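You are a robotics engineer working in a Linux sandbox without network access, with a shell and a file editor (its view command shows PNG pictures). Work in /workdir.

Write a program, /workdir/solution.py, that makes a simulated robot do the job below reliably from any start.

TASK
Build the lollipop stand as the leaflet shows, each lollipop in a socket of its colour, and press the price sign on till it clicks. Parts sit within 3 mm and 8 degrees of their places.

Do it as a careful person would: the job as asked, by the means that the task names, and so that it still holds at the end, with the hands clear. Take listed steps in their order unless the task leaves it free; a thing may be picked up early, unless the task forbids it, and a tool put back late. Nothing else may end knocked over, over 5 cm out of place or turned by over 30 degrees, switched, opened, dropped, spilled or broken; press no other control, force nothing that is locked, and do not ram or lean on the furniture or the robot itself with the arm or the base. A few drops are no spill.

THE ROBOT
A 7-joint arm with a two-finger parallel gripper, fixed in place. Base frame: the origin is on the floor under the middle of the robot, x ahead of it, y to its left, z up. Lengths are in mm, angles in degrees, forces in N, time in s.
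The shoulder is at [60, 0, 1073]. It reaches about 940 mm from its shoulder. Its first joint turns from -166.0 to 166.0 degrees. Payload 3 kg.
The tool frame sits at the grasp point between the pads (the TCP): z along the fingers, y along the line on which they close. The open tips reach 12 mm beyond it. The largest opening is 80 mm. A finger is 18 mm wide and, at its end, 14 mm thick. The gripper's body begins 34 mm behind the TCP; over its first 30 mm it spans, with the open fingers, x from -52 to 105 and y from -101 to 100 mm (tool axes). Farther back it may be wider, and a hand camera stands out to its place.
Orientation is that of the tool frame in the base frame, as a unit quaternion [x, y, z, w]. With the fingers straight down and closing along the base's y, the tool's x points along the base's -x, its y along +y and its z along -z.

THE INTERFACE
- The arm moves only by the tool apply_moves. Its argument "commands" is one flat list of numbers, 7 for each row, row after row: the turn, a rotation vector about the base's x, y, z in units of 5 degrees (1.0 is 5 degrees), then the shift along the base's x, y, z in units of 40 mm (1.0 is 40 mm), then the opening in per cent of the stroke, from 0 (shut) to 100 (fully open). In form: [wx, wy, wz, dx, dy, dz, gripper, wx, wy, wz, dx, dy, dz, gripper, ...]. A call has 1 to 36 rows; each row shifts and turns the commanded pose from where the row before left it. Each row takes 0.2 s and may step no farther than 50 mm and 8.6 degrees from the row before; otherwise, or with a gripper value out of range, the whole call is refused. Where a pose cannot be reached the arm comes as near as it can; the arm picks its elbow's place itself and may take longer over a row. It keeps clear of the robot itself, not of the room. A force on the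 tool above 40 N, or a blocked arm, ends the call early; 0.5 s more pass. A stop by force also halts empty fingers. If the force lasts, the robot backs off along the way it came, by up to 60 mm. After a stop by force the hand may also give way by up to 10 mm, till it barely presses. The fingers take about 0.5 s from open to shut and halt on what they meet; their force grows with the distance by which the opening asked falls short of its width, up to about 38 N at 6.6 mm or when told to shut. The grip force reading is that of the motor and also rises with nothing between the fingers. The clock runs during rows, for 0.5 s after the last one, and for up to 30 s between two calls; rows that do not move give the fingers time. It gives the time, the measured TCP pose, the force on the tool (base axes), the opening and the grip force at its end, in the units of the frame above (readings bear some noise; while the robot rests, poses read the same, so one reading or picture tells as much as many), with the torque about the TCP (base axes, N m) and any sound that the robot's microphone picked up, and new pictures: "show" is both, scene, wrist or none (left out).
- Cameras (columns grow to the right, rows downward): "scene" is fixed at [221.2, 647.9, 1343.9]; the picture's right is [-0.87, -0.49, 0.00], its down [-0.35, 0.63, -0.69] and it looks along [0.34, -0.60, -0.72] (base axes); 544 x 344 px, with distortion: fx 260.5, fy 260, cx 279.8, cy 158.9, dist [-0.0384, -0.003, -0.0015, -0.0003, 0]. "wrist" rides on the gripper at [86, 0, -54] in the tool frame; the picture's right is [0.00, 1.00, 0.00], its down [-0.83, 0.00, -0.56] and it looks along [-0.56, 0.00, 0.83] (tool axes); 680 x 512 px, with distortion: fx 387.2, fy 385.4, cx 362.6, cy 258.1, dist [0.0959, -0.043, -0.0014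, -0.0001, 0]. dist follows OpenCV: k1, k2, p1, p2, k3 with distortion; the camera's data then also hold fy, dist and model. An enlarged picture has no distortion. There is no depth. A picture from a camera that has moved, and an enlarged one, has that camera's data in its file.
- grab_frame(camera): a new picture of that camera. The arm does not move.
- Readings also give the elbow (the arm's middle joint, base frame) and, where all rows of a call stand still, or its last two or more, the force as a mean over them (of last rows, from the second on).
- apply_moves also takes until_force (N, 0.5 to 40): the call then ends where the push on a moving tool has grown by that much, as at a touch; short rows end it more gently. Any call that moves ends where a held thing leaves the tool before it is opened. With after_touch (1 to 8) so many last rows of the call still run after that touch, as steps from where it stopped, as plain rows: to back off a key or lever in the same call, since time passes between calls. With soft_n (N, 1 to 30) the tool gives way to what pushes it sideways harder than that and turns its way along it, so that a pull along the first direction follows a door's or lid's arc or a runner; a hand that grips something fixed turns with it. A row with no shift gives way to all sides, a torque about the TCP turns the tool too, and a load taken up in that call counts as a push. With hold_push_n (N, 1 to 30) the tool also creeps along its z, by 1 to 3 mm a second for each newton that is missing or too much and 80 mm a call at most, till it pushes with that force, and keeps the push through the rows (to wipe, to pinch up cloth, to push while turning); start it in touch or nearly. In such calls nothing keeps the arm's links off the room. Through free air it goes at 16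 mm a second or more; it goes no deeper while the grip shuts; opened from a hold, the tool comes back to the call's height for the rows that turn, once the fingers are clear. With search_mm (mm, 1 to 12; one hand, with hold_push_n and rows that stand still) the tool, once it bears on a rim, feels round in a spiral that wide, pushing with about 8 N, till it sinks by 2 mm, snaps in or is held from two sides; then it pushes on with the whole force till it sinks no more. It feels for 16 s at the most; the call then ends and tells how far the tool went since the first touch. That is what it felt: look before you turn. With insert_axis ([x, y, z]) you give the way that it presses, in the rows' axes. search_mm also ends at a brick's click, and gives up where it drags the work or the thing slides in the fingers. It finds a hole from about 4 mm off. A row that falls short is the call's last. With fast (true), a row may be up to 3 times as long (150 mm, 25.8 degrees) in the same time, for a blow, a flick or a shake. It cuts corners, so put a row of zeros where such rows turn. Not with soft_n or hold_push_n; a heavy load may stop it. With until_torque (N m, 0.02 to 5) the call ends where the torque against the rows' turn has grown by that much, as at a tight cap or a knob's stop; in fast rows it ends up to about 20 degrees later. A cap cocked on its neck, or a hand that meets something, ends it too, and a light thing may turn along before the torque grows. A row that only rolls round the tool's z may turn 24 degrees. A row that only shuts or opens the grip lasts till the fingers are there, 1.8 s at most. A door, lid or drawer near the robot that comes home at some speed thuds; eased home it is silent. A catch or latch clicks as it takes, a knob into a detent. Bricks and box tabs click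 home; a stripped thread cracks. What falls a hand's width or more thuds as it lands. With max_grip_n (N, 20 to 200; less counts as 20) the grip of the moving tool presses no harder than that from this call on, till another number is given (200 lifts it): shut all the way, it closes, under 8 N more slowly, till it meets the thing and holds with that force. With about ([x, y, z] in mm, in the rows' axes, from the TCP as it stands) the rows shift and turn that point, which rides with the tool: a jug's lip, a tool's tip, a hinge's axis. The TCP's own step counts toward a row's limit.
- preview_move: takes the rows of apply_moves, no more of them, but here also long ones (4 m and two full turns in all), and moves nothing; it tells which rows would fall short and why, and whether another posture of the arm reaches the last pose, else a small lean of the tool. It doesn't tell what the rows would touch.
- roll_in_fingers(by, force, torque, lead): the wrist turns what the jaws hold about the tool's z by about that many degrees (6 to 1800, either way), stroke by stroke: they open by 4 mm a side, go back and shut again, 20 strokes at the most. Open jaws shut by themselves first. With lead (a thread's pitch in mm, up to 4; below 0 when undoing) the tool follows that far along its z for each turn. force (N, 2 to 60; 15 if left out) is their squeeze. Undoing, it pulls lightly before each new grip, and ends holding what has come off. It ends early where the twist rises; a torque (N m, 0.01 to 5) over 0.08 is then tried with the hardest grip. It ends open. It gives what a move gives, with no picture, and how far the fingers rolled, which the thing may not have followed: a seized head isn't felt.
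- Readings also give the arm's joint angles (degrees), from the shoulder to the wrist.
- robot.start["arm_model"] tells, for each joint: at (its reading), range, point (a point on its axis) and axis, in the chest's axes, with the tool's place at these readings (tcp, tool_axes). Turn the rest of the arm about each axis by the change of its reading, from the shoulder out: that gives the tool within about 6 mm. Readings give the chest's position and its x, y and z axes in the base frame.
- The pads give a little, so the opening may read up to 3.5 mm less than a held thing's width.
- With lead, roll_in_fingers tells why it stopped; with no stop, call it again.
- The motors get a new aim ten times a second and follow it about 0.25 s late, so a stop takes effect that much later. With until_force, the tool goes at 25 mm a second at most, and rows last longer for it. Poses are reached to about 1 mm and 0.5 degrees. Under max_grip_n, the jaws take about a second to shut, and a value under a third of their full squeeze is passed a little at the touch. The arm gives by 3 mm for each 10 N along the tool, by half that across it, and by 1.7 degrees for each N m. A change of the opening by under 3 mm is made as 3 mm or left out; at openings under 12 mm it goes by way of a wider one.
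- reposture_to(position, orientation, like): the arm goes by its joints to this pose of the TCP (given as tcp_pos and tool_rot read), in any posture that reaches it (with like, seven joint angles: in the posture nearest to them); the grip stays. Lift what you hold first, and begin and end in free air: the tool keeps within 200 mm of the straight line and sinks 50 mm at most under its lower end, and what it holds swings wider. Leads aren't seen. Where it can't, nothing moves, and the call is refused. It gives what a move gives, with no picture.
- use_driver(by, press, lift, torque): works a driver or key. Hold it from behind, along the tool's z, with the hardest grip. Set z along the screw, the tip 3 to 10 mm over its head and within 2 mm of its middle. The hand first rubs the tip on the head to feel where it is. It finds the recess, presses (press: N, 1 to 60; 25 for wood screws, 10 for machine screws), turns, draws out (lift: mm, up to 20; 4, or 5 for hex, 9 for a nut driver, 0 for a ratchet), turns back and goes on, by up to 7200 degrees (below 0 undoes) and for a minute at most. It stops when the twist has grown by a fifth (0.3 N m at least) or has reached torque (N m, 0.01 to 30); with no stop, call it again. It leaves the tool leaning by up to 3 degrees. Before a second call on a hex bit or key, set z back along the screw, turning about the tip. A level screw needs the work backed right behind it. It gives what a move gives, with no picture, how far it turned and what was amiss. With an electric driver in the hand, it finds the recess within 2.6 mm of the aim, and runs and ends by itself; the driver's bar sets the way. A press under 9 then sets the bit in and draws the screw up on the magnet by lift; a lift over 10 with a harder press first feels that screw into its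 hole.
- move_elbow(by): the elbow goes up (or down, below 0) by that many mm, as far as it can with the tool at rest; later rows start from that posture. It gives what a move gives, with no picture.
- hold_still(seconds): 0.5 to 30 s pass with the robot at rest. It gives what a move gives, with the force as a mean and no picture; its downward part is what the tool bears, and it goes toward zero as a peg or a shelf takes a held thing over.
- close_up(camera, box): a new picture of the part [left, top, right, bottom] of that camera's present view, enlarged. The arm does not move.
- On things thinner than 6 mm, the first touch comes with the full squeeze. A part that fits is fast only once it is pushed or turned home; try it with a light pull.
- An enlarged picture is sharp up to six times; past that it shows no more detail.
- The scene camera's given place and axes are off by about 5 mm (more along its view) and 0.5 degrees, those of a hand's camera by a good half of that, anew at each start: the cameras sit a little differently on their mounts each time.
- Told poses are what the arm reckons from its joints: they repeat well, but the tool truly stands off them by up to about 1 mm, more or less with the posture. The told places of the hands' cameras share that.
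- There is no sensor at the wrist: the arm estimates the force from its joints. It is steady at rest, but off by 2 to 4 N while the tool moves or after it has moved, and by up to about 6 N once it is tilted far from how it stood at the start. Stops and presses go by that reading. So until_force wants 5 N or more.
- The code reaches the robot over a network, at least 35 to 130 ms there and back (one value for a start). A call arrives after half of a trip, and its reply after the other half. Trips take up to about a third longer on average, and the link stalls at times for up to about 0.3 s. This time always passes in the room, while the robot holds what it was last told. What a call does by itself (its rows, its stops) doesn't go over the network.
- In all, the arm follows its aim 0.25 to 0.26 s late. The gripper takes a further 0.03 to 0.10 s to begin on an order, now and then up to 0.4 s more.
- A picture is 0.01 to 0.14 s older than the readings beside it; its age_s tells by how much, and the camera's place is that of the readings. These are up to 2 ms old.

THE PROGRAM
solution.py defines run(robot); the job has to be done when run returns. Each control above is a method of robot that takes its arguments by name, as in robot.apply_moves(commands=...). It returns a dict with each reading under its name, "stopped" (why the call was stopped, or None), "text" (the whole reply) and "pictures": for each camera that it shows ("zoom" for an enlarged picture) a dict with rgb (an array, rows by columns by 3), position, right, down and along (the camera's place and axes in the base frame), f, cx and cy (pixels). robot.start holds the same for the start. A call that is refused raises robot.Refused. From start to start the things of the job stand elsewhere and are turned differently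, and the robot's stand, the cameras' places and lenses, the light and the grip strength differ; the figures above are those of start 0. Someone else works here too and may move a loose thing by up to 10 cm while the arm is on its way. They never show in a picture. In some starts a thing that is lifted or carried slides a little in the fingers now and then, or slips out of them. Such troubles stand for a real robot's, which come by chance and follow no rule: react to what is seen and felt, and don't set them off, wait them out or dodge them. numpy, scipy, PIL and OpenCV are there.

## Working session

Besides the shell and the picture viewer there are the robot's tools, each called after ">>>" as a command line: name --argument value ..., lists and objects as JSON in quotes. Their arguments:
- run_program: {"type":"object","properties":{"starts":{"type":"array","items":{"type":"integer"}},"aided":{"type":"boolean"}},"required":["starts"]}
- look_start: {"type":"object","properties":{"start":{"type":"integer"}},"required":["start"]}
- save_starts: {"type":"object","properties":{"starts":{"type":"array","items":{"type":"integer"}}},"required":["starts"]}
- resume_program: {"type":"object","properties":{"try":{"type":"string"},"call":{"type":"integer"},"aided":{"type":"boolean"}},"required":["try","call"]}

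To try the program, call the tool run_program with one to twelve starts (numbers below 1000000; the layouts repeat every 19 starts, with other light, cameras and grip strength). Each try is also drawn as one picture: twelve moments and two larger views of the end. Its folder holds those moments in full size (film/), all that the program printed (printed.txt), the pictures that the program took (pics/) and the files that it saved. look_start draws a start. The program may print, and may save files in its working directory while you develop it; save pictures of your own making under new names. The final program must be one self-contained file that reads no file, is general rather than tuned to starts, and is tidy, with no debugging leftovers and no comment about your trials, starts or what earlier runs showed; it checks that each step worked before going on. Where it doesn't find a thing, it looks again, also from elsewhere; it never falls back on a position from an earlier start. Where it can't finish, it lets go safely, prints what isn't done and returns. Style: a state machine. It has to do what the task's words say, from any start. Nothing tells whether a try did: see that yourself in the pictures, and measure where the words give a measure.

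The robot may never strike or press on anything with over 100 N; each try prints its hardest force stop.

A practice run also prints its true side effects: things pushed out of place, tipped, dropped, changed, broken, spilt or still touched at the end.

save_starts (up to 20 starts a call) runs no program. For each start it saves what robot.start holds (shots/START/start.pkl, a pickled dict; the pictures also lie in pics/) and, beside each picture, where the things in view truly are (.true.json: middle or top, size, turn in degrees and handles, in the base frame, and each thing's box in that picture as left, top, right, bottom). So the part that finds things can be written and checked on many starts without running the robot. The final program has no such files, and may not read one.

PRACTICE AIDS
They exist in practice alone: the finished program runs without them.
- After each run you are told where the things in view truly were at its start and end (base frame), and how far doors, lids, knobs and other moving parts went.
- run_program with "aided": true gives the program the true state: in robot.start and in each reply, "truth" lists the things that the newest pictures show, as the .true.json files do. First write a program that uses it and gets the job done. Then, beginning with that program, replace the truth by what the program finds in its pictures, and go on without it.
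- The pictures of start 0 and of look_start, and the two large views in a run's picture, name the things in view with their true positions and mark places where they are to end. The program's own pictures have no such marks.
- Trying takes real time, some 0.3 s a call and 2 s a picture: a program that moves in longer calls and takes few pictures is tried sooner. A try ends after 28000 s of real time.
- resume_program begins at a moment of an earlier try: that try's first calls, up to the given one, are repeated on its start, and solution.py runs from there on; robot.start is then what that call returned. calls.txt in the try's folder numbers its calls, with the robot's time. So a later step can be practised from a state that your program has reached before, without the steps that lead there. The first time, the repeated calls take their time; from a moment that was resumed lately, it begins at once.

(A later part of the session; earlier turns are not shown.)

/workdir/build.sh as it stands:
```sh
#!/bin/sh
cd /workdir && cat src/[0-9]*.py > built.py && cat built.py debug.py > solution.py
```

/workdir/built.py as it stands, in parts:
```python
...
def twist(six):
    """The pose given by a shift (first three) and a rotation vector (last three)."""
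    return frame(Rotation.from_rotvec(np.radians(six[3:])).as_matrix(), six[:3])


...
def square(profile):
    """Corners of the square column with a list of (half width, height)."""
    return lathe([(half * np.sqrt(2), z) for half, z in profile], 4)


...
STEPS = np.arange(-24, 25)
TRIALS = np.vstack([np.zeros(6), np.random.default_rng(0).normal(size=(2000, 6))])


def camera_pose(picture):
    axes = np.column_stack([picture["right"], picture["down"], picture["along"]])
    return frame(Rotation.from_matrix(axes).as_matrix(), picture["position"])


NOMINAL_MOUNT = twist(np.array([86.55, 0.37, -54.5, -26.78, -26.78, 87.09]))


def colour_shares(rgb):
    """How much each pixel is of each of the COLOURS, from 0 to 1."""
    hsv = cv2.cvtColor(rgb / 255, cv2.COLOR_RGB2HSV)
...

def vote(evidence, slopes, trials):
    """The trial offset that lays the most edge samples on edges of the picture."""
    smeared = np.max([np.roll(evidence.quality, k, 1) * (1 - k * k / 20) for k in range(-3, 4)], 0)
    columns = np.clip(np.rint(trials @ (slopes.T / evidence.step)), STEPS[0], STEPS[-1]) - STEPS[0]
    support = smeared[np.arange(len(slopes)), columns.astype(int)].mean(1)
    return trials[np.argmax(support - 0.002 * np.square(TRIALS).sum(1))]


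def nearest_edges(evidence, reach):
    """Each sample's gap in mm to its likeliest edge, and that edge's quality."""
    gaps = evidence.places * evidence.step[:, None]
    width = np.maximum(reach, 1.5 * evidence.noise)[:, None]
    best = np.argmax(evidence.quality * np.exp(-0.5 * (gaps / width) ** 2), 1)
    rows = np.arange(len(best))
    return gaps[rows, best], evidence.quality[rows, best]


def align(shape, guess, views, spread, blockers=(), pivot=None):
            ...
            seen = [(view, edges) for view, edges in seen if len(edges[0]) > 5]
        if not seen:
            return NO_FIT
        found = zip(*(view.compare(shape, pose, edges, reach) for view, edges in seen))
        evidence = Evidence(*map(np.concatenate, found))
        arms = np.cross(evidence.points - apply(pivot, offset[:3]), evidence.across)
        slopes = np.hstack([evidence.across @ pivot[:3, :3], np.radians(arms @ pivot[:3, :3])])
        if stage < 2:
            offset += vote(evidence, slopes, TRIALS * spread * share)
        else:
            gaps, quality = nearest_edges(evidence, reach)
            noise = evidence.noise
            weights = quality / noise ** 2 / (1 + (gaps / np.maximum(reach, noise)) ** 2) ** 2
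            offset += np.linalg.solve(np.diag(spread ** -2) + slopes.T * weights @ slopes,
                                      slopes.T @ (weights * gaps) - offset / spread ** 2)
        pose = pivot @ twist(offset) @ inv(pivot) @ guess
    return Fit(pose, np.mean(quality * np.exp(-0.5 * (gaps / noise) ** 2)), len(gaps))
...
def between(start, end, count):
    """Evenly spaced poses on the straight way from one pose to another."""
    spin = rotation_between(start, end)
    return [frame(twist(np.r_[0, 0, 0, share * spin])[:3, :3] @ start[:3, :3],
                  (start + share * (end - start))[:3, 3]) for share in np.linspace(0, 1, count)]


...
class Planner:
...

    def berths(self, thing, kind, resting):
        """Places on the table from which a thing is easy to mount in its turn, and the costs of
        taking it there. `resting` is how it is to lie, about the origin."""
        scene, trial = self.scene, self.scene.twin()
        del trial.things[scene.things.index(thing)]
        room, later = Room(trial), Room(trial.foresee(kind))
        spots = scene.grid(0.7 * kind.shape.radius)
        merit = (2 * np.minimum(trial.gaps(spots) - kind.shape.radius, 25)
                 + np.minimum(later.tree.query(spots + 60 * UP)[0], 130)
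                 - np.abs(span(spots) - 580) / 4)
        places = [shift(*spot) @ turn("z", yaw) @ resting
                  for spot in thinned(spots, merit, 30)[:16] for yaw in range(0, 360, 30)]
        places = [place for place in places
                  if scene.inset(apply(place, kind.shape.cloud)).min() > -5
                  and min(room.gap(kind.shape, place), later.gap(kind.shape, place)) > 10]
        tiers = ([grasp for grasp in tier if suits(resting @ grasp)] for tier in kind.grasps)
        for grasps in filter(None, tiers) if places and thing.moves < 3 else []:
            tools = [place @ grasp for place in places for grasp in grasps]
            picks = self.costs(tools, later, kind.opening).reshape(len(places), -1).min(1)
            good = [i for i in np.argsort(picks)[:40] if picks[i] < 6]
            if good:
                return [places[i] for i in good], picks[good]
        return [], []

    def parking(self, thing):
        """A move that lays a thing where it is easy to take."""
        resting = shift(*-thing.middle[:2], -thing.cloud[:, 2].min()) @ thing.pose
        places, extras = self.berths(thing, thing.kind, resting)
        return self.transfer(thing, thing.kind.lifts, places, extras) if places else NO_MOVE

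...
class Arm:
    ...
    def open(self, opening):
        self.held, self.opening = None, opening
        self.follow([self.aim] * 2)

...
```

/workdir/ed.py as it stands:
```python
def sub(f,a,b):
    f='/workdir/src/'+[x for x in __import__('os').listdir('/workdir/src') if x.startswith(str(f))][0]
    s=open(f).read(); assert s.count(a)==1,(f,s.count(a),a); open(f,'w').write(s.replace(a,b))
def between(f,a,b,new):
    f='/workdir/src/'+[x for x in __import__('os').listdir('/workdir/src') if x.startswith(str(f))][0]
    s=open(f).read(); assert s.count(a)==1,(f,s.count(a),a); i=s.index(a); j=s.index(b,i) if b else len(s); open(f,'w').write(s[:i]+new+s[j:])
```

```bash
cd /workdir && python3 - <<'EOF'
from ed import *
sub(30,'TRIALS = np.vstack','SCATTER = np.vstack')
between(30,'def vote(evidence, slopes, trials):','''

def nearest_edges''','''def vote(evidence, slopes, spread):
    """Of offsets scattered that widely, the one that lays the most edge samples on edges."""
    offsets = SCATTER * spread
    smeared = np.max([np.roll(evidence.quality, k, 1) * (1 - k * k / 20) for k in range(-3, 4)], 0)
    columns = np.clip(np.rint(offsets @ (slopes.T / evidence.step)), STEPS[0], STEPS[-1]) - STEPS[0]
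    support = smeared[np.arange(len(slopes)), columns.astype(int)].mean(1)
    return offsets[np.argmax(support - 0.002 * np.square(SCATTER).sum(1))]
''')
sub(30,'vote(evidence, slopes, TRIALS * spread * share)','vote(evidence, slopes, spread * share)')
sub(30,'''

NOMINAL_MOUNT = twist(np.array([86.55, 0.37, -54.5, -26.78, -26.78, 87.09]))

''','\n')
sub(30,'''

def camera_pose(picture):''','''# The wrist camera's pose in the tool frame, as the robot reckons it.
NOMINAL_MOUNT = twist(np.array([86.55, 0.37, -54.5, -26.78, -26.78, 87.09]))


def camera_pose(picture):''')
import re
f='src/50_plan.py'; s=open(f).read()
i=s.index('def berths'); j=s.index('def parking'); s=s[:i]+re.sub(r'\btrial\b','others',s[i:j])+s[j:]
s=re.sub(r'\btrial\b','moved',s); open(f,'w').write(s)
EOF
./build.sh; cp built.py solution.py; grep -n -B3 -A2 "^# -----" solution.py | cut -c1-60; sed -n 255,275p solution.py; awk 'length > 100' solution.py; python3 -c "import solution"
```

```text
18-from scipy.spatial import ConvexHull, cKDTree
19-from scipy.spatial.transform import Rotation
20-
21:# -------------------------------------------------------
22-
23-UP = np.array([0.0, 0.0, 1.0])
--
85-    return distance(a, b) < length and norm(rotation_betw
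86-
87-
88:# -------------------------------------------------------
89-
90-# Hue, tolerance of the hue, least and greatest saturatio
--
251-                  for corners, colour in finger for side
252-
253-
254:# ------------------------------------------------------
255-
256-Fit = namedtuple("Fit", "pose score seen")  # score: sha
--
466-    return sorted((fit for fit in fits if fit.seen > 25)
467-
468-
469:# ------------------------------------------------------
470-
471-def hand(direction, tilt):
--
675-    on_pole(SIGN, SIGN_SEAT, slide=12),
676-]
677-
678:# ------------------------------------------------------
679-
680-FOUND = 0.55  # The least score of a fit that is believe
--
1050-        return cKDTree(self.obstacles(*apart)[:, :2]).q
1051-
1052-
1053:# -----------------------------------------------------
1054-
1055-TRAVEL = 330.0  # Height of the TCP above the table on 
--
1458-        return next(roomy, None) or max(routes, key=wid
1459-
1460-
1461:# -----------------------------------------------------
1462-
1463-class Setback(Exception):
--
1567-        return View(picture, self.pose @ self.mount, [(
1568-
1569-
1570:# -----------------------------------------------------
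1571-
1572-State = Enum("State", "CALIBRATE SURVEY STUDY SEARCH CH

Fit = namedtuple("Fit", "pose score seen")  # score: share of the seen edges that matched
NO_FIT = Fit(None, 0.0, 0)
# One row per edge sample: where it is, the direction in which the picture measures it, the
# noise of that, the length of a step along it, and the result of View.edges_along.
Evidence = namedtuple("Evidence", "points across noise step places quality")
STEPS = np.arange(-24, 25)
SCATTER = np.vstack([np.zeros(6), np.random.default_rng(0).normal(size=(2000, 6))])
# The wrist camera's pose in the tool frame, as the robot reckons it.
NOMINAL_MOUNT = twist(np.array([86.55, 0.37, -54.5, -26.78, -26.78, 87.09]))


def camera_pose(picture):
    axes = np.column_stack([picture["right"], picture["down"], picture["along"]])
    return frame(Rotation.from_matrix(axes).as_matrix(), picture["position"])


def colour_shares(rgb):
    """How much each pixel is of each of the COLOURS, from 0 to 1."""
    hsv = cv2.cvtColor(rgb / 255, cv2.COLOR_RGB2HSV)
    hue, saturation, value = hsv[..., :1], hsv[..., 1:2], hsv[..., 2:]
```

```bash
cd /workdir && ./build.sh && df -h /workdir | tail -1 && du -sh runs
```

```text
/dev/vda        252G  6.0G   76G   8% /
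4.5G	runs
```

>>> run_program --starts '[65,66,67,68,69,70,71,72,73,74,75,76]'

```text
start 65: the program ran to its end; ended at 575 s after 428 calls; force stops 0; side effects: none; picture: runs/029_start65/film.png
truly, at the start (base frame, mm): lollipop stand foot middle [652.0, 341.0, 843.0], turned -98.0 degrees; large socket wheel middle [910.0, 161.0, 757.0], turned -107.0 degrees; square spacer middle [552.0, 197.0, 762.0], turned 118.0 degrees; small socket wheel middle [751.0, 5.0, 757.0], turned -124.0 degrees; strawberry lollipop middle [473.0, 444.0, 790.0], turned 148.0 degrees; apple lollipop middle [453.0, 318.0, 790.0], turned 148.0 degrees; strawberry lollipop middle [459.0, 520.0, 790.0], turned 148.0 degrees; apple lollipop middle [442.0, 394.0, 790.0], turned 148.0 degrees; strawberry lollipop middle [367.0, 373.0, 790.0], turned 148.0 degrees; apple lollipop middle [546.0, 465.0, 790.0], turned 148.0 degrees; strawberry lollipop middle [486.0, 369.0, 790.0], turned 148.0 degrees; apple lollipop middle [429.0, 473.0, 790.0], turned 148.0 degrees; mango lollipop middle [409.0, 346.0, 790.0], turned 148.0 degrees; mango lollipop middle [504.0, 493.0, 790.0], turned 148.0 degrees; mango lollipop middle [398.0, 422.0, 790.0], turned 148.0 degrees; mango lollipop middle [517.0, 416.0, 790.0], turned 148.0 degrees
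truly, at the end (base frame, mm): lollipop stand foot middle [637.0, 358.0, 843.0], turned -97.0 degrees; large socket wheel middle [637.0, 358.0, 779.0], turned -7.0 degrees; square spacer middle [637.0, 359.0, 819.0], turned 173.0 degrees; small socket wheel middle [637.0, 359.0, 859.0], turned -97.0 degrees; strawberry lollipop middle [629.0, 286.0, 811.0], turned 96.0 degrees; apple lollipop middle [696.0, 403.0, 811.0], turned 113.0 degrees; strawberry lollipop middle [566.0, 366.0, 811.0], turned -177.0 degrees; apple lollipop middle [681.0, 303.0, 811.0], turned 123.0 degrees; strawberry lollipop middle [707.0, 349.0, 811.0], turned 169.0 degrees; apple lollipop middle [580.0, 313.0, 811.0], turned 107.0 degrees; strawberry lollipop middle [648.0, 430.0, 811.0], turned 158.0 degrees; apple lollipop middle [595.0, 417.0, 811.0], turned -127.0 degrees; mango lollipop middle [677.0, 355.0, 891.0], turned 98.0 degrees; mango lollipop middle [599.0, 365.0, 891.0], turned 65.0 degrees; mango lollipop middle [643.0, 398.0, 891.0], turned -172.0 degrees; mango lollipop middle [633.0, 320.0, 891.0], turned -129.0 degrees
Setback in PICK: the red lollipop or a neighbour isn't where it was
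The stand is built, and its sign has clicked.
setbacks 1 real 1036 cpu 37

start 66: the program ran to its end; ended at 578 s after 410 calls; force stops 0; side effects: none; picture: runs/029_start66/film.png
truly, at the start (base frame, mm): lollipop stand foot middle [618.0, 129.0, 843.0], turned 145.0 degrees; large socket wheel middle [889.0, -15.0, 757.0], turned -134.0 degrees; square spacer middle [744.0, 32.0, 762.0], turned -117.0 degrees; small socket wheel middle [799.0, -173.0, 757.0], turned 170.0 degrees; strawberry lollipop middle [538.0, 317.0, 790.0], turned 131.0 degrees; apple lollipop middle [483.0, 202.0, 790.0], turned 131.0 degrees; strawberry lollipop middle [547.0, 394.0, 790.0], turned 131.0 degrees; apple lollipop middle [494.0, 278.0, 790.0], turned 131.0 degrees; strawberry lollipop middle [416.0, 279.0, 790.0], turned 131.0 degrees; apple lollipop middle [614.0, 317.0, 790.0], turned 131.0 degrees; strawberry lollipop middle [529.0, 242.0, 790.0], turned 131.0 degrees; apple lollipop middle [504.0, 358.0, 790.0], turned 131.0 degrees; mango lollipop middle [449.0, 241.0, 790.0], turned 131.0 degrees; mango lollipop middle [581.0, 355.0, 790.0], turned 131.0 degrees; mango lollipop middle [460.0, 318.0, 790.0], turned 131.0 degrees; mango lollipop middle [572.0, 278.0, 790.0], turned 131.0 degrees
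truly, at the end (base frame, mm): lollipop stand foot middle [618.0, 129.0, 843.0], turned 145.0 degrees; large socket wheel middle [619.0, 128.0, 779.0], turned -35.0 degrees; small socket wheel middle [619.0, 128.0, 859.0], turned -125.0 degrees; strawberry lollipop middle [561.0, 171.0, 811.0], turned 47.0 degrees; apple lollipop middle [691.0, 142.0, 811.0], turned 92.0 degrees; strawberry lollipop middle [579.0, 70.0, 811.0], turned 49.0 degrees; apple lollipop middle [608.0, 200.0, 811.0], turned -178.0 degrees; strawberry lollipop middle [660.0, 189.0, 811.0], turned 139.0 degrees; apple lollipop middle [549.0, 117.0, 811.0], turned 91.0 degrees; strawberry lollipop middle [680.0, 87.0, 811.0], turned 138.0 degrees; apple lollipop middle [633.0, 58.0, 811.0], turned 112.0 degrees; mango lollipop middle [642.0, 160.0, 891.0], turned 69.0 degrees; mango lollipop middle [597.0, 99.0, 891.0], turned 125.0 degrees; mango lollipop middle [650.0, 107.0, 891.0], turned -170.0 degrees; mango lollipop middle [587.0, 152.0, 891.0], turned 169.0 degrees; price sign middle [618.0, 129.0, 968.0], turned -126.0 degrees
Setback in PICK: the price sign slipped out of the fingers
The stand is built, and its sign has clicked.
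setbacks 1 real 1037 cpu 38

start 67: the program ran to its end; ended at 663 s after 461 calls; force stops 0; side effects: none; picture: runs/029_start67/film.png
truly, at the start (base frame, mm): lollipop stand foot middle [591.0, 446.0, 843.0], turned 130.0 degrees; large socket wheel middle [845.0, 368.0, 757.0], turned 79.0 degrees; square spacer middle [839.0, 202.0, 762.0], turned 155.0 degrees; small socket wheel middle [722.0, 223.0, 757.0], turned 77.0 degrees; strawberry lollipop middle [383.0, 487.0, 790.0], turned 179.0 degrees; apple lollipop middle [431.0, 369.0, 790.0], turned 179.0 degrees; strawberry lollipop middle [332.0, 546.0, 790.0], turned 179.0 degrees; apple lollipop middle [382.0, 429.0, 790.0], turned 179.0 degrees; strawberry lollipop middle [329.0, 372.0, 790.0], turned 179.0 degrees; apple lollipop middle [435.0, 543.0, 790.0], turned 179.0 degrees; strawberry lollipop middle [433.0, 430.0, 790.0], turned 179.0 degrees; apple lollipop middle [330.0, 490.0, 790.0], turned 179.0 degrees; mango lollipop middle [379.0, 370.0, 790.0], turned 179.0 degrees; mango lollipop middle [384.0, 545.0, 790.0], turned 179.0 degrees; mango lollipop middle [330.0, 430.0, 790.0], turned 179.0 degrees; mango lollipop middle [435.0, 486.0, 790.0], turned 179.0 degrees
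truly, at the end (base frame, mm): lollipop stand foot middle [591.0, 446.0, 843.0], turned 130.0 degrees; large socket wheel middle [591.0, 446.0, 779.0], turned 130.0 degrees; small socket wheel middle [591.0, 445.0, 859.0], turned 40.0 degrees; strawberry lollipop middle [639.0, 392.0, 811.0], turned 129.0 degrees; apple lollipop middle [665.0, 440.0, 811.0], turned -96.0 degrees; strawberry lollipop middle [535.0, 398.0, 811.0], turned 98.0 degrees; apple lollipop middle [598.0, 519.0, 811.0], turned 172.0 degrees; strawberry lollipop middle [647.0, 494.0, 811.0], turned 123.0 degrees; apple lollipop middle [586.0, 375.0, 811.0], turned 78.0 degrees; strawberry lollipop middle [546.0, 502.0, 811.0], turned -80.0 degrees; apple lollipop middle [520.0, 454.0, 811.0], turned -50.0 degrees; mango lollipop middle [619.0, 471.0, 891.0], turned 152.0 degrees; mango lollipop middle [561.0, 421.0, 891.0], turned 128.0 degrees; mango lollipop middle [566.0, 476.0, 891.0], turned 38.0 degrees; mango lollipop middle [616.0, 415.0, 891.0], turned -97.0 degrees; price sign middle [591.0, 446.0, 968.0], turned -140.0 degrees
Setback in PLACE: the large wheel has tipped on the pole's top
Setback in PLACE: the large wheel has tipped on the pole's top
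Setback in PICK: the large wheel slipped out of the fingers
Setback in PICK: the spacer slipped out of the fingers
The stand is built, and its sign has clicked.
setbacks 4 real 1173 cpu 39

start 68: the program ran to its end; ended at 502 s after 375 calls; force stops 0; side effects: none; picture: runs/029_start68/film.png
truly, at the start (base frame, mm): lollipop stand foot middle [379.0, 516.0, 843.0], turned -141.0 degrees; large socket wheel middle [637.0, 570.0, 757.0], turned 34.0 degrees; square spacer middle [499.0, 396.0, 762.0], turned 137.0 degrees; small socket wheel middle [639.0, 341.0, 757.0], turned -48.0 degrees; strawberry lollipop middle [176.0, 639.0, 790.0], turned 170.0 degrees; apple lollipop middle [206.0, 514.0, 790.0], turned 170.0 degrees; strawberry lollipop middle [135.0, 704.0, 790.0], turned 170.0 degrees; apple lollipop middle [166.0, 581.0, 790.0], turned 170.0 degrees; strawberry lollipop middle [105.0, 533.0, 790.0], turned 170.0 degrees; apple lollipop middle [236.0, 686.0, 790.0], turned 170.0 degrees; strawberry lollipop middle [217.0, 574.0, 790.0], turned 170.0 degrees; apple lollipop middle [124.0, 649.0, 790.0], turned 170.0 degrees; mango lollipop middle [154.0, 523.0, 790.0], turned 170.0 degrees; mango lollipop middle [186.0, 695.0, 790.0], turned 170.0 degrees; mango lollipop middle [115.0, 590.0, 790.0], turned 170.0 degrees; mango lollipop middle [228.0, 629.0, 790.0], turned 170.0 degrees
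truly, at the end (base frame, mm): lollipop stand foot middle [379.0, 516.0, 843.0], turned -141.0 degrees; large socket wheel middle [379.0, 516.0, 779.0], turned 38.0 degrees; small socket wheel middle [379.0, 516.0, 859.0], turned -51.0 degrees; strawberry lollipop middle [423.0, 462.0, 811.0], turned 135.0 degrees; apple lollipop middle [388.0, 590.0, 811.0], turned 159.0 degrees; strawberry lollipop middle [321.0, 470.0, 811.0], turned 117.0 degrees; apple lollipop middle [449.0, 509.0, 811.0], turned -90.0 degrees; strawberry lollipop middle [436.0, 563.0, 811.0], turned 114.0 degrees; apple lollipop middle [370.0, 447.0, 811.0], turned 70.0 degrees; strawberry lollipop middle [334.0, 575.0, 811.0], turned 146.0 degrees; apple lollipop middle [309.0, 526.0, 811.0], turned -79.0 degrees; mango lollipop middle [409.0, 542.0, 891.0], turned 134.0 degrees; mango lollipop middle [351.0, 493.0, 891.0], turned 103.0 degrees; mango lollipop middle [404.0, 488.0, 891.0], turned 164.0 degrees; price sign middle [379.0, 516.0, 968.0], turned -140.0 degrees; lollipop block middle [170.0, 609.0, 752.0], turned -10.0 degrees
The stand is built, and its sign has clicked.
setbacks 0 real 883 cpu 33

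start 69: the program ran to its end; ended at 528 s after 392 calls; force stops 0; side effects: none; picture: runs/029_start69/film.png
truly, at the start (base frame, mm): lollipop stand foot middle [282.0, 649.0, 843.0], turned -76.0 degrees; large socket wheel middle [505.0, 653.0, 757.0], turned 6.0 degrees; square spacer middle [375.0, 540.0, 762.0], turned -19.0 degrees; small socket wheel middle [589.0, 446.0, 757.0], turned 24.0 degrees; strawberry lollipop middle [89.0, 488.0, 790.0], turned 179.0 degrees; apple lollipop middle [138.0, 371.0, 790.0], turned 179.0 degrees; strawberry lollipop middle [37.0, 546.0, 790.0], turned 179.0 degrees; apple lollipop middle [88.0, 430.0, 790.0], turned 179.0 degrees; strawberry lollipop middle [36.0, 373.0, 790.0], turned 179.0 degrees; apple lollipop middle [140.0, 545.0, 790.0], turned 179.0 degrees; strawberry lollipop middle [139.0, 431.0, 790.0], turned 179.0 degrees; apple lollipop middle [36.0, 490.0, 790.0], turned 179.0 degrees; mango lollipop middle [86.0, 371.0, 790.0], turned 179.0 degrees; mango lollipop middle [89.0, 546.0, 790.0], turned 179.0 degrees; mango lollipop middle [36.0, 431.0, 790.0], turned 179.0 degrees; mango lollipop middle [141.0, 488.0, 790.0], turned 179.0 degrees
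truly, at the end (base frame, mm): lollipop stand foot middle [282.0, 649.0, 843.0], turned -76.0 degrees; large socket wheel middle [282.0, 649.0, 779.0], turned 15.0 degrees; square spacer middle [282.0, 649.0, 819.0], turned 15.0 degrees; small socket wheel middle [282.0, 649.0, 859.0], turned 14.0 degrees; strawberry lollipop middle [214.0, 632.0, 811.0], turned 104.0 degrees; apple lollipop middle [321.0, 712.0, 811.0], turned 148.0 degrees; strawberry lollipop middle [301.0, 581.0, 811.0], turned 90.0 degrees; apple lollipop middle [220.0, 687.0, 811.0], turned -122.0 degrees; strawberry lollipop middle [352.0, 669.0, 811.0], turned -165.0 degrees; apple lollipop middle [245.0, 586.0, 811.0], turned 162.0 degrees; strawberry lollipop middle [265.0, 720.0, 811.0], turned -77.0 degrees; apple lollipop middle [344.0, 614.0, 811.0], turned 148.0 degrees; mango lollipop middle [273.0, 688.0, 891.0], turned -165.0 degrees; mango lollipop middle [292.0, 612.0, 891.0], turned 162.0 degrees; mango lollipop middle [321.0, 659.0, 891.0], turned -138.0 degrees; mango lollipop middle [245.0, 638.0, 891.0], turned 120.0 degrees
Setback in PICK: the fingers missed the spacer
The stand is built, and its sign has clicked.
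setbacks 1 real 940 cpu 32

start 70: the program ran to its end; ended at 620 s after 449 calls; force stops 0; side effects: none; picture: runs/029_start70/film.png
truly, at the start (base frame, mm): lollipop stand foot middle [619.0, 548.0, 843.0], turned -111.0 degrees; large socket wheel middle [825.0, 449.0, 757.0], turned 16.0 degrees; square spacer middle [708.0, 285.0, 762.0], turned -44.0 degrees; small socket wheel middle [831.0, 244.0, 757.0], turned -86.0 degrees; strawberry lollipop middle [418.0, 505.0, 790.0], turned 174.0 degrees; apple lollipop middle [456.0, 383.0, 790.0], turned 174.0 degrees; strawberry lollipop middle [373.0, 568.0, 790.0], turned 174.0 degrees; apple lollipop middle [412.0, 447.0, 790.0], turned 174.0 degrees; strawberry lollipop middle [354.0, 395.0, 790.0], turned 174.0 degrees; apple lollipop middle [475.0, 556.0, 790.0], turned 174.0 degrees; strawberry lollipop middle [463.0, 443.0, 790.0], turned 174.0 degrees; apple lollipop middle [366.0, 512.0, 790.0], turned 174.0 degrees; mango lollipop middle [404.0, 389.0, 790.0], turned 174.0 degrees; mango lollipop middle [425.0, 562.0, 790.0], turned 174.0 degrees; mango lollipop middle [360.0, 453.0, 790.0], turned 174.0 degrees; mango lollipop middle [470.0, 499.0, 790.0], turned 174.0 degrees
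truly, at the end (base frame, mm): lollipop stand foot middle [601.0, 396.0, 843.0], turned -112.0 degrees; large socket wheel middle [601.0, 396.0, 779.0], turned 68.0 degrees; small socket wheel middle [601.0, 396.0, 859.0], turned -111.0 degrees; strawberry lollipop middle [575.0, 327.0, 811.0], turned 165.0 degrees; apple lollipop middle [668.0, 427.0, 811.0], turned -141.0 degrees; strawberry lollipop middle [535.0, 422.0, 811.0], turned -123.0 degrees; apple lollipop middle [574.0, 463.0, 811.0], turned -55.0 degrees; strawberry lollipop middle [629.0, 462.0, 811.0], turned 149.0 degrees; apple lollipop middle [534.0, 367.0, 811.0], turned 88.0 degrees; strawberry lollipop middle [670.0, 370.0, 811.0], turned -99.0 degrees; apple lollipop middle [631.0, 331.0, 811.0], turned 127.0 degrees; mango lollipop middle [615.0, 433.0, 891.0], turned -132.0 degrees; mango lollipop middle [587.0, 363.0, 891.0], turned 149.0 degrees; mango lollipop middle [637.0, 384.0, 891.0], turned -132.0 degrees; mango lollipop middle [566.0, 412.0, 891.0], turned -165.0 degrees; price sign middle [780.0, 373.0, 752.0], turned -77.0 degrees
Can't go on: no room or reach for the price sign
Not done: 1 x price sign is still to be mounted.
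Not done: the price sign is still to be pressed on.
setbacks 0 real 1080 cpu 38

start 71: the program ran to its end; ended at 530 s after 376 calls; force stops 0; side effects: none; picture: runs/029_start71/film.png
truly, at the start (base frame, mm): lollipop stand foot middle [328.0, 450.0, 843.0], turned -132.0 degrees; large socket wheel middle [567.0, 365.0, 757.0], turned -9.0 degrees; square spacer middle [311.0, 304.0, 762.0], turned 9.0 degrees; small socket wheel middle [513.0, 181.0, 757.0], turned -39.0 degrees; strawberry lollipop middle [171.0, 654.0, 790.0], turned 154.0 degrees; apple lollipop middle [166.0, 526.0, 790.0], turned 154.0 degrees; strawberry lollipop middle [149.0, 728.0, 790.0], turned 155.0 degrees; apple lollipop middle [146.0, 601.0, 790.0], turned 155.0 degrees; strawberry lollipop middle [74.0, 571.0, 790.0], turned 155.0 degrees; apple lollipop middle [241.0, 683.0, 790.0], turned 154.0 degrees; strawberry lollipop middle [193.0, 581.0, 790.0], turned 154.0 degrees; apple lollipop middle [124.0, 678.0, 790.0], turned 154.0 degrees; mango lollipop middle [119.0, 549.0, 790.0], turned 154.0 degrees; mango lollipop middle [196.0, 706.0, 790.0], turned 155.0 degrees; mango lollipop middle [99.0, 624.0, 790.0], turned 154.0 degrees; mango lollipop middle [218.0, 631.0, 790.0], turned 154.0 degrees
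truly, at the end (base frame, mm): lollipop stand foot middle [328.0, 450.0, 843.0], turned -132.0 degrees; large socket wheel middle [328.0, 450.0, 779.0], turned -42.0 degrees; small socket wheel middle [328.0, 450.0, 859.0], turned 49.0 degrees; strawberry lollipop middle [382.0, 404.0, 811.0], turned 143.0 degrees; apple lollipop middle [325.0, 524.0, 811.0], turned 169.0 degrees; strawberry lollipop middle [281.0, 398.0, 811.0], turned 97.0 degrees; apple lollipop middle [400.0, 455.0, 811.0], turned 99.0 degrees; strawberry lollipop middle [377.0, 506.0, 811.0], turned 123.0 degrees; apple lollipop middle [333.0, 380.0, 811.0], turned 97.0 degrees; strawberry lollipop middle [276.0, 500.0, 811.0], turned -116.0 degrees; apple lollipop middle [257.0, 447.0, 811.0], turned -66.0 degrees; mango lollipop middle [353.0, 481.0, 891.0], turned 125.0 degrees; mango lollipop middle [302.0, 421.0, 891.0], turned 97.0 degrees; mango lollipop middle [299.0, 477.0, 891.0], turned -157.0 degrees; mango lollipop middle [358.0, 426.0, 891.0], turned 156.0 degrees; price sign middle [328.0, 450.0, 968.0], turned -133.0 degrees
The stand is built, and its sign has clicked.
setbacks 0 real 954 cpu 44

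start 72: the program ran to its end; ended at 583 s after 415 calls; force stops 0; side effects: none; picture: runs/029_start72/film.png
truly, at the start (base frame, mm): lollipop stand foot middle [510.0, 582.0, 843.0], turned -22.0 degrees; large socket wheel middle [652.0, 390.0, 757.0], turned 147.0 degrees; square spacer middle [558.0, 265.0, 762.0], turned -88.0 degrees; small socket wheel middle [690.0, 182.0, 757.0], turned 60.0 degrees; strawberry lollipop middle [318.0, 654.0, 790.0], turned 136.0 degrees; apple lollipop middle [273.0, 534.0, 790.0], turned 136.0 degrees; strawberry lollipop middle [320.0, 731.0, 790.0], turned 136.0 degrees; apple lollipop middle [277.0, 612.0, 790.0], turned 136.0 degrees; strawberry lollipop middle [200.0, 606.0, 790.0], turned 136.0 degrees; apple lollipop middle [394.0, 660.0, 790.0], turned 136.0 degrees; strawberry lollipop middle [315.0, 578.0, 790.0], turned 136.0 degrees; apple lollipop middle [281.0, 692.0, 790.0], turned 136.0 degrees; mango lollipop middle [235.0, 570.0, 790.0], turned 136.0 degrees; mango lollipop middle [358.0, 695.0, 790.0], turned 136.0 degrees; mango lollipop middle [240.0, 648.0, 790.0], turned 136.0 degrees; mango lollipop middle [355.0, 618.0, 790.0], turned 136.0 degrees
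truly, at the end (base frame, mm): lollipop stand foot middle [468.0, 541.0, 843.0], turned -22.0 degrees; large socket wheel middle [468.0, 541.0, 779.0], turned -112.0 degrees; small socket wheel middle [468.0, 541.0, 859.0], turned 160.0 degrees; strawberry lollipop middle [402.0, 570.0, 811.0], turned 70.0 degrees; apple lollipop middle [535.0, 571.0, 811.0], turned -156.0 degrees; strawberry lollipop middle [442.0, 472.0, 811.0], turned 96.0 degrees; apple lollipop middle [440.0, 609.0, 811.0], turned -156.0 degrees; strawberry lollipop middle [495.0, 610.0, 811.0], turned 160.0 degrees; apple lollipop middle [403.0, 514.0, 811.0], turned 111.0 degrees; strawberry lollipop middle [536.0, 516.0, 811.0], turned 173.0 degrees; apple lollipop middle [497.0, 477.0, 811.0], turned 128.0 degrees; mango lollipop middle [481.0, 575.0, 891.0], turned 131.0 degrees; mango lollipop middle [457.0, 506.0, 891.0], turned 113.0 degrees; mango lollipop middle [505.0, 526.0, 891.0], turned 161.0 degrees; mango lollipop middle [434.0, 553.0, 891.0], turned 161.0 degrees; price sign middle [468.0, 541.0, 968.0], turned 158.0 degrees
The stand is built, and its sign has clicked.
setbacks 0 real 1076 cpu 40

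start 73: the program ran to its end; ended at 637 s after 462 calls; force stops 0; side effects: none; picture: runs/029_start73/film.png
truly, at the start (base frame, mm): lollipop stand foot middle [465.0, 492.0, 843.0], turned -171.0 degrees; large socket wheel middle [741.0, 533.0, 757.0], turned -113.0 degrees; square spacer middle [540.0, 706.0, 762.0], turned -140.0 degrees; small socket wheel middle [818.0, 339.0, 757.0], turned 131.0 degrees; strawberry lollipop middle [290.0, 471.0, 790.0], turned 172.0 degrees; apple lollipop middle [324.0, 348.0, 790.0], turned 172.0 degrees; strawberry lollipop middle [246.0, 535.0, 790.0], turned 172.0 degrees; apple lollipop middle [282.0, 413.0, 790.0], turned 172.0 degrees; strawberry lollipop middle [222.0, 363.0, 790.0], turned 172.0 degrees; apple lollipop middle [347.0, 520.0, 790.0], turned 172.0 degrees; strawberry lollipop middle [332.0, 408.0, 790.0], turned 172.0 degrees; apple lollipop middle [237.0, 479.0, 790.0], turned 172.0 degrees; mango lollipop middle [272.0, 355.0, 790.0], turned 172.0 degrees; mango lollipop middle [297.0, 528.0, 790.0], turned 172.0 degrees; mango lollipop middle [230.0, 420.0, 790.0], turned 172.0 degrees; mango lollipop middle [341.0, 464.0, 790.0], turned 172.0 degrees
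truly, at the end (base frame, mm): lollipop stand foot middle [466.0, 492.0, 843.0], turned -170.0 degrees; large socket wheel middle [466.0, 492.0, 779.0], turned 10.0 degrees; small socket wheel middle [466.0, 492.0, 859.0], turned -170.0 degrees; strawberry lollipop middle [481.0, 421.0, 811.0], turned 121.0 degrees; apple lollipop middle [507.0, 553.0, 811.0], turned -114.0 degrees; strawberry lollipop middle [396.0, 480.0, 811.0], turned 90.0 degrees; strawberry lollipop middle [538.0, 506.0, 811.0], turned -180.0 degrees; apple lollipop middle [426.0, 433.0, 811.0], turned -105.0 degrees; strawberry lollipop middle [454.0, 564.0, 811.0], turned -70.0 degrees; apple lollipop middle [408.0, 534.0, 811.0], turned -116.0 degrees; mango lollipop middle [504.0, 500.0, 891.0], turned 120.0 degrees; mango lollipop middle [428.0, 485.0, 891.0], turned 58.0 degrees; mango lollipop middle [459.0, 531.0, 891.0], turned -150.0 degrees; mango lollipop middle [471.0, 456.0, 891.0], turned 82.0 degrees; price sign middle [466.0, 492.0, 968.0], turned -173.0 degrees; lollipop block middle [284.0, 442.0, 752.0], turned -8.0 degrees
Setback in PLACE: the large wheel has tipped on the pole's top
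Setback in PLACE: the large wheel has tipped on the pole's top
Setback in PICK: the fingers missed the spacer
The stand is built, and its sign has clicked.
setbacks 3 real 1162 cpu 39

start 74: the program ran to its end; ended at 497 s after 375 calls; force stops 0; side effects: none; picture: runs/029_start74/film.png
truly, at the start (base frame, mm): lollipop stand foot middle [674.0, -4.0, 843.0], turned 62.0 degrees; large socket wheel middle [875.0, -168.0, 757.0], turned -58.0 degrees; square spacer middle [763.0, -90.0, 762.0], turned -112.0 degrees; small socket wheel middle [749.0, -289.0, 757.0], turned 96.0 degrees; strawberry lollipop middle [607.0, 182.0, 790.0], turned 128.0 degrees; apple lollipop middle [546.0, 71.0, 790.0], turned 128.0 degrees; strawberry lollipop middle [621.0, 259.0, 790.0], turned 128.0 degrees; apple lollipop middle [561.0, 147.0, 790.0], turned 128.0 degrees; strawberry lollipop middle [483.0, 152.0, 790.0], turned 128.0 degrees; apple lollipop middle [683.0, 177.0, 790.0], turned 128.0 degrees; strawberry lollipop middle [594.0, 108.0, 790.0], turned 128.0 degrees; apple lollipop middle [576.0, 225.0, 790.0], turned 128.0 degrees; mango lollipop middle [514.0, 112.0, 790.0], turned 128.0 degrees; mango lollipop middle [653.0, 218.0, 790.0], turned 128.0 degrees; mango lollipop middle [530.0, 188.0, 790.0], turned 128.0 degrees; mango lollipop middle [639.0, 141.0, 790.0], turned 128.0 degrees
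truly, at the end (base frame, mm): lollipop stand foot middle [674.0, -4.0, 843.0], turned 62.0 degrees; large socket wheel middle [674.0, -4.0, 779.0], turned -28.0 degrees; square spacer middle [673.0, -4.0, 819.0], turned -27.0 degrees; small socket wheel middle [674.0, -4.0, 859.0], turned 152.0 degrees; strawberry lollipop middle [642.0, -69.0, 811.0], turned 67.0 degrees; apple lollipop middle [744.0, 18.0, 811.0], turned -151.0 degrees; strawberry lollipop middle [612.0, 30.0, 811.0], turned 53.0 degrees; apple lollipop middle [697.0, -73.0, 811.0], turned -156.0 degrees; strawberry lollipop middle [739.0, -37.0, 811.0], turned 143.0 degrees; apple lollipop middle [604.0, -26.0, 811.0], turned 67.0 degrees; strawberry lollipop middle [709.0, 60.0, 811.0], turned -127.0 degrees; apple lollipop middle [654.0, 65.0, 811.0], turned -154.0 degrees; mango lollipop middle [709.0, -23.0, 891.0], turned 51.0 degrees; mango lollipop middle [642.0, 14.0, 891.0], turned 51.0 degrees; mango lollipop middle [658.0, -38.0, 891.0], turned -159.0 degrees; price sign middle [674.0, -4.0, 968.0], turned 153.0 degrees
The stand is built, and its sign has clicked.
setbacks 0 real 846 cpu 30

start 75: the program ran to its end; ended at 579 s after 421 calls; force stops 0; side effects: none; picture: runs/029_start75/film.png
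truly, at the start (base frame, mm): lollipop stand foot middle [553.0, 514.0, 843.0], turned 170.0 degrees; large socket wheel middle [763.0, 537.0, 757.0], turned 90.0 degrees; square spacer middle [559.0, 671.0, 762.0], turned 99.0 degrees; small socket wheel middle [830.0, 322.0, 757.0], turned -176.0 degrees; strawberry lollipop middle [363.0, 649.0, 790.0], turned -177.0 degrees; apple lollipop middle [419.0, 535.0, 790.0], turned -177.0 degrees; strawberry lollipop middle [309.0, 704.0, 790.0], turned -177.0 degrees; apple lollipop middle [366.0, 591.0, 790.0], turned -177.0 degrees; strawberry lollipop middle [317.0, 531.0, 790.0], turned -177.0 degrees; apple lollipop middle [411.0, 708.0, 790.0], turned -177.0 degrees; strawberry lollipop middle [417.0, 595.0, 790.0], turned -177.0 degrees; apple lollipop middle [310.0, 648.0, 790.0], turned -177.0 degrees; mango lollipop middle [367.0, 532.0, 790.0], turned -177.0 degrees; mango lollipop middle [361.0, 707.0, 790.0], turned -177.0 degrees; mango lollipop middle [314.0, 589.0, 790.0], turned -177.0 degrees; mango lollipop middle [415.0, 652.0, 790.0], turned -177.0 degrees
truly, at the end (base frame, mm): lollipop stand foot middle [552.0, 515.0, 843.0], turned 20.0 degrees; large socket wheel middle [552.0, 514.0, 779.0], turned 20.0 degrees; square spacer middle [552.0, 514.0, 819.0], turned 21.0 degrees; small socket wheel middle [552.0, 515.0, 859.0], turned -70.0 degrees; strawberry lollipop middle [483.0, 492.0, 811.0], turned 119.0 degrees; apple lollipop middle [617.0, 486.0, 811.0], turned 97.0 degrees; strawberry lollipop middle [528.0, 583.0, 811.0], turned -67.0 degrees; apple lollipop middle [487.0, 546.0, 811.0], turned -22.0 degrees; strawberry lollipop middle [620.0, 538.0, 811.0], turned 24.0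 degrees; apple lollipop middle [521.0, 451.0, 811.0], turned 140.0 degrees; strawberry lollipop middle [575.0, 448.0, 811.0], turned 115.0 degrees; apple lollipop middle [580.0, 581.0, 811.0], turned -70.0 degrees; mango lollipop middle [589.0, 529.0, 891.0], turned 96.0 degrees; mango lollipop middle [518.0, 501.0, 891.0], turned 112.0 degrees; mango lollipop middle [567.0, 480.0, 891.0], turned -175.0 degrees; price sign middle [552.0, 515.0, 968.0], turned -160.0 degrees
Setback in PICK: the fingers missed the spacer
The stand is built, and its sign has clicked.
setbacks 1 real 1073 cpu 43

start 76: the program ran to its end; ended at 575 s after 412 calls; force stops 0; side effects: none; picture: runs/029_start76/film.png
truly, at the start (base frame, mm): lollipop stand foot middle [685.0, 361.0, 843.0], turned 47.0 degrees; large socket wheel middle [862.0, 221.0, 757.0], turned 53.0 degrees; square spacer middle [532.0, 267.0, 762.0], turned -26.0 degrees; small socket wheel middle [749.0, 63.0, 757.0], turned -32.0 degrees; strawberry lollipop middle [472.0, 427.0, 790.0], turned 127.0 degrees; apple lollipop middle [408.0, 316.0, 790.0], turned 127.0 degrees; strawberry lollipop middle [487.0, 503.0, 790.0], turned 127.0 degrees; apple lollipop middle [425.0, 392.0, 790.0], turned 127.0 degrees; strawberry lollipop middle [348.0, 399.0, 790.0], turned 127.0 degrees; apple lollipop middle [548.0, 421.0, 790.0], turned 127.0 degrees; strawberry lollipop middle [457.0, 352.0, 790.0], turned 127.0 degrees; apple lollipop middle [441.0, 470.0, 790.0], turned 127.0 degrees; mango lollipop middle [377.0, 358.0, 790.0], turned 127.0 degrees; mango lollipop middle [518.0, 461.0, 790.0], turned 127.0 degrees; mango lollipop middle [394.0, 434.0, 790.0], turned 127.0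 degrees; mango lollipop middle [503.0, 385.0, 790.0], turned 127.0 degrees
truly, at the end (base frame, mm): lollipop stand foot middle [649.0, 325.0, 843.0], turned 47.0 degrees; large socket wheel middle [650.0, 325.0, 779.0], turned 137.0 degrees; small socket wheel middle [650.0, 325.0, 859.0], turned -43.0 degrees; strawberry lollipop middle [599.0, 374.0, 811.0], turned 37.0 degrees; apple lollipop middle [723.0, 328.0, 811.0], turned 169.0 degrees; strawberry lollipop middle [601.0, 272.0, 811.0], turned 53.0 degrees; apple lollipop middle [648.0, 398.0, 811.0], turned 169.0 degrees; strawberry lollipop middle [700.0, 377.0, 811.0], turned 123.0 degrees; apple lollipop middle [577.0, 324.0, 811.0], turned -172.0 degrees; strawberry lollipop middle [703.0, 278.0, 811.0], turned 146.0 degrees; apple lollipop middle [653.0, 255.0, 811.0], turned 114.0 degrees; mango lollipop middle [678.0, 354.0, 891.0], turned 127.0 degrees; mango lollipop middle [623.0, 296.0, 891.0], turned 95.0 degrees; mango lollipop middle [679.0, 299.0, 891.0], turned 156.0 degrees; mango lollipop middle [623.0, 353.0, 891.0], turned 113.0 degrees; price sign middle [649.0, 325.0, 968.0], turned 137.0 degrees
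The stand is built, and its sign has clicked.
setbacks 0 real 1007 cpu 36
```

```bash
cd /workdir && python3 lg.py 029_start70 | cut -c1-200; grep -h "price sign" runs/029_start70/log.txt | cut -c1-130 | awk 'NR<6 || NR%8==0'; for s in 69 73 75; do echo "--- $s"; grep -B9 -A12 "missed" runs/029_start$s/log.txt | grep -v lollipop | cut -c1-150; done
```

```text
##### /workdir/runs/029_start70
#24 ('foot', 'cost 0.4', 'table')
#39 ('large wheel', 'cost 4.8', 'table')
#80 ('price sign', 'cost 8.2', 'table')
#97 ('foot', 'cost 0.3', 'table')
#112 ('price sign', 'cost 22.4', 'table')
#129 ('foot', 'cost 0.0', 'table')
#361 PLACE ('small wheel', 'cost 7.4', 'slot') stops 2
#447 CHOOSE ('yellow lollipop', 'cost 1.7', 'slot') !! Impasse no room or reach for the price sign
#447 GIVE_UP
== PICK cpu 16 ('price sign', 'cost 8.2', 'table')
    refit price sign s0.92 n307 at 580.8 392.5 761.9 d 0.0 -0.0 0.0 0.1 0.1 0.0
    refit_grip price sign s0.77 n284 at 588.0 283.4 1067.6 d -0.2 -0.4 -0.0 -0.1 -0.1 -0.1
    refit_grip price sign s0.77 n284 at 588.0 283.4 1067.6 d -0.2 -0.4 -0.0 -0.1 -0.1 -0.1
== PICK cpu 19 ('price sign', 'cost 22.4', 'table')
    refit_grip price sign s0.98 n197 at 820.7 381.5 1067.5 d 0.4 -0.3 -0.7 0.1 0.0 0.3
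--- 69
 #215 grab_frame
    refresh large wheel s0.67 n186 at 283.0 648.9 761.2 d 0.9 -0.2 -0.2 0.1 0.1 -0.0
 #216 apply 6 t=287.6 375.7 539.6 852.9 F -0.6 -1.0 0.7 w 46.1 q 58 30 2 110 -2 39 -101  
 #217 grab_frame
    refresh large wheel s0.77 n260 at 282.5 648.9 761.6 d -0.5 -0.0 0.4 -0.1 0.0 -0.0
    refit spacer s0.95 n145 at 375.7 539.5 740.0 d 0.1 -0.1 0.1 -0.0 -0.0 0.0
 #218 apply 1 t=288.6 375.7 539.2 852.7 F -0.4 -1.7 1.1 w 46.1 q 58 30 2 110 -2 39 -101  
 #219 apply 14 t=292.0 376.1 539.4 785.9 F 0.6 -1.6 3.0 w 46.1 q 57 38 2 109 -3 33 -100  
 #220 apply 2 t=293.2 376.0 539.8 786.1 F -1.2 -1.9 3.1 w 0.0 q 57 38 2 109 -3 33 -100  
!! Setback the fingers missed the spacer
== RECOVER cpu 24 
 #221 apply 2 t=294.4 375.9 539.8 786.1 F -1.1 -1.9 3.0 w 12.0 q 57 38 2 109 -3 33 -100  
 #222 apply 8 t=296.6 375.5 539.4 1067.7 F 0.0 -3.3 0.7 w 12.0 q 56 14 5 101 -1 65 -101  
== CHOOSE cpu 24 
== PICK cpu 24 ('spacer', 'cost 5.2', 'slot')
 #223 grab_frame
    refresh large wheel s0.66 n185 at 283.0 648.8 761.3 d 0.5 -0.0 -0.3 0.0 0.0 -0.0
    refresh spacer s0.07 n62 at 374.6 541.8 740.1 d -1.1 2.3 0.0 -0.0 -0.0 -0.4
== CHOOSE cpu 24 
== PICK cpu 24 ('spacer', 'cost 1.0', 'slot')
 #224 repos 0 t=300.0 437.5 502.0 1067.5 F -0.7 -1.9 0.9 w 12.0 q 56 14 -4 100 1 66 -20  
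 #225 grab_frame
--- 73
 #84 repos 0 t=127.7 541.2 704.7 1070.2 F -0.7 2.2 -0.4 w 33.9 q 55 46 3 59 -14 46 -156  
 #85 grab_frame
    refresh large wheel s0.89 n78 at 465.3 491.0 761.0 d -1.1 0.2 0.2 -0.1 0.0 -0.1
 #86 apply 6 t=129.7 540.2 706.1 855.1 F -1.6 2.4 -0.2 w 46.0 q 57 62 -1 64 -16 27 -150  
 #87 grab_frame
    refit spacer s0.81 n121 at 540.0 705.8 740.0 d 0.1 0.0 0.2 0.0 -0.0 -0.0
 #88 apply 1 t=130.5 540.2 706.1 855.3 F -1.6 2.6 0.1 w 46.0 q 57 62 -1 64 -16 27 -151  
 #89 apply 15 t=134.1 540.1 705.7 781.0 F -0.3 1.0 1.1 w 46.0 q 56 72 -1 57 -18 24 -149  
 #90 apply 2 t=135.2 539.8 705.9 781.1 F -0.7 1.2 0.9 w 0.0 q 56 72 -1 57 -18 24 -150  
!! Setback the fingers missed the spacer
== RECOVER cpu 17 
 #91 apply 2 t=136.4 539.7 705.9 781.1 F -0.7 1.2 0.9 w 12.1 q 56 72 -1 57 -18 24 -150  
 #92 apply 8 t=138.5 539.7 705.5 1069.6 F -0.3 0.7 0.7 w 12.1 q 55 46 4 59 -15 47 -156  
== CHOOSE cpu 17 
== PICK cpu 18 ('spacer', 'cost 10.8', 'table')
 #93 repos 0 t=143.4 467.8 599.2 1069.6 F -1.8 0.2 -0.1 w 12.1 q 56 26 -1 85 0 59 0  
 #94 grab_frame
    refresh spacer s0.11 n76 at 544.2 711.8 740.2 d 4.2 6.0 0.2 -0.0 0.0 -0.7
== CHOOSE cpu 18 
== PICK cpu 19 ('spacer', 'cost 2.5', 'table')
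 #95 repos 0 t=146.2 498.8 623.4 1070.0 F 0.9 1.7 0.3 w 12.1 q 56 46 -2 50 2 84 11  
 #96 grab_frame
--- 75
 #251 grab_frame
    refresh large wheel s0.82 n209 at 552.3 514.3 761.5 d -0.2 0.1 -0.3 0.0 0.0 0.1
 #252 apply 6 t=352.6 588.5 335.8 855.2 F -0.1 -1.1 0.1 w 46.4 q 32 30 1 110 -1 40 -36  
 #253 grab_frame
    refresh large wheel s0.90 n205 at 552.1 514.5 762.2 d -0.2 0.1 0.7 -0.0 0.1 -0.1
    refit spacer s0.98 n143 at 587.9 335.8 740.4 d -0.0 -0.1 0.1 0.0 -0.0 -0.0
 #254 apply 1 t=353.5 588.3 335.6 854.9 F -0.1 -0.8 0.0 w 46.4 q 32 30 1 110 -1 40 -36  
 #255 apply 14 t=356.8 588.2 335.6 786.8 F -0.5 -0.9 0.5 w 46.4 q 31 38 1 109 -2 33 -35  
 #256 apply 2 t=358.0 588.2 335.6 786.6 F -0.6 -1.0 0.5 w 0.0 q 31 38 1 109 -2 33 -35  
!! Setback the fingers missed the spacer
== RECOVER cpu 35 
 #257 apply 2 t=359.1 588.2 335.6 786.6 F -0.6 -1.0 0.5 w 12.0 q 31 38 1 109 -2 33 -35  
 #258 apply 8 t=361.2 587.7 335.7 1069.3 F -1.7 0.0 -1.1 w 12.0 q 30 14 3 101 -1 66 -36  
== CHOOSE cpu 35 
== PICK cpu 35 ('spacer', 'cost 3.2', 'slot')
 #259 grab_frame
    refresh large wheel s0.81 n209 at 552.2 514.2 761.8 d 0.1 -0.3 -0.3 0.1 0.0 0.2
    refresh spacer s0.11 n62 at 593.4 339.9 740.4 d 5.4 4.1 0.0 -0.0 0.0 0.6
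== CHOOSE cpu 36 
== PICK cpu 36 ('spacer', 'cost 2.0', 'slot')
 #260 repos 0 t=362.9 539.6 316.2 1069.6 F -1.6 -0.4 -1.0 w 12.0 q 30 5 4 113 -1 63 -35  
 #261 grab_frame
```

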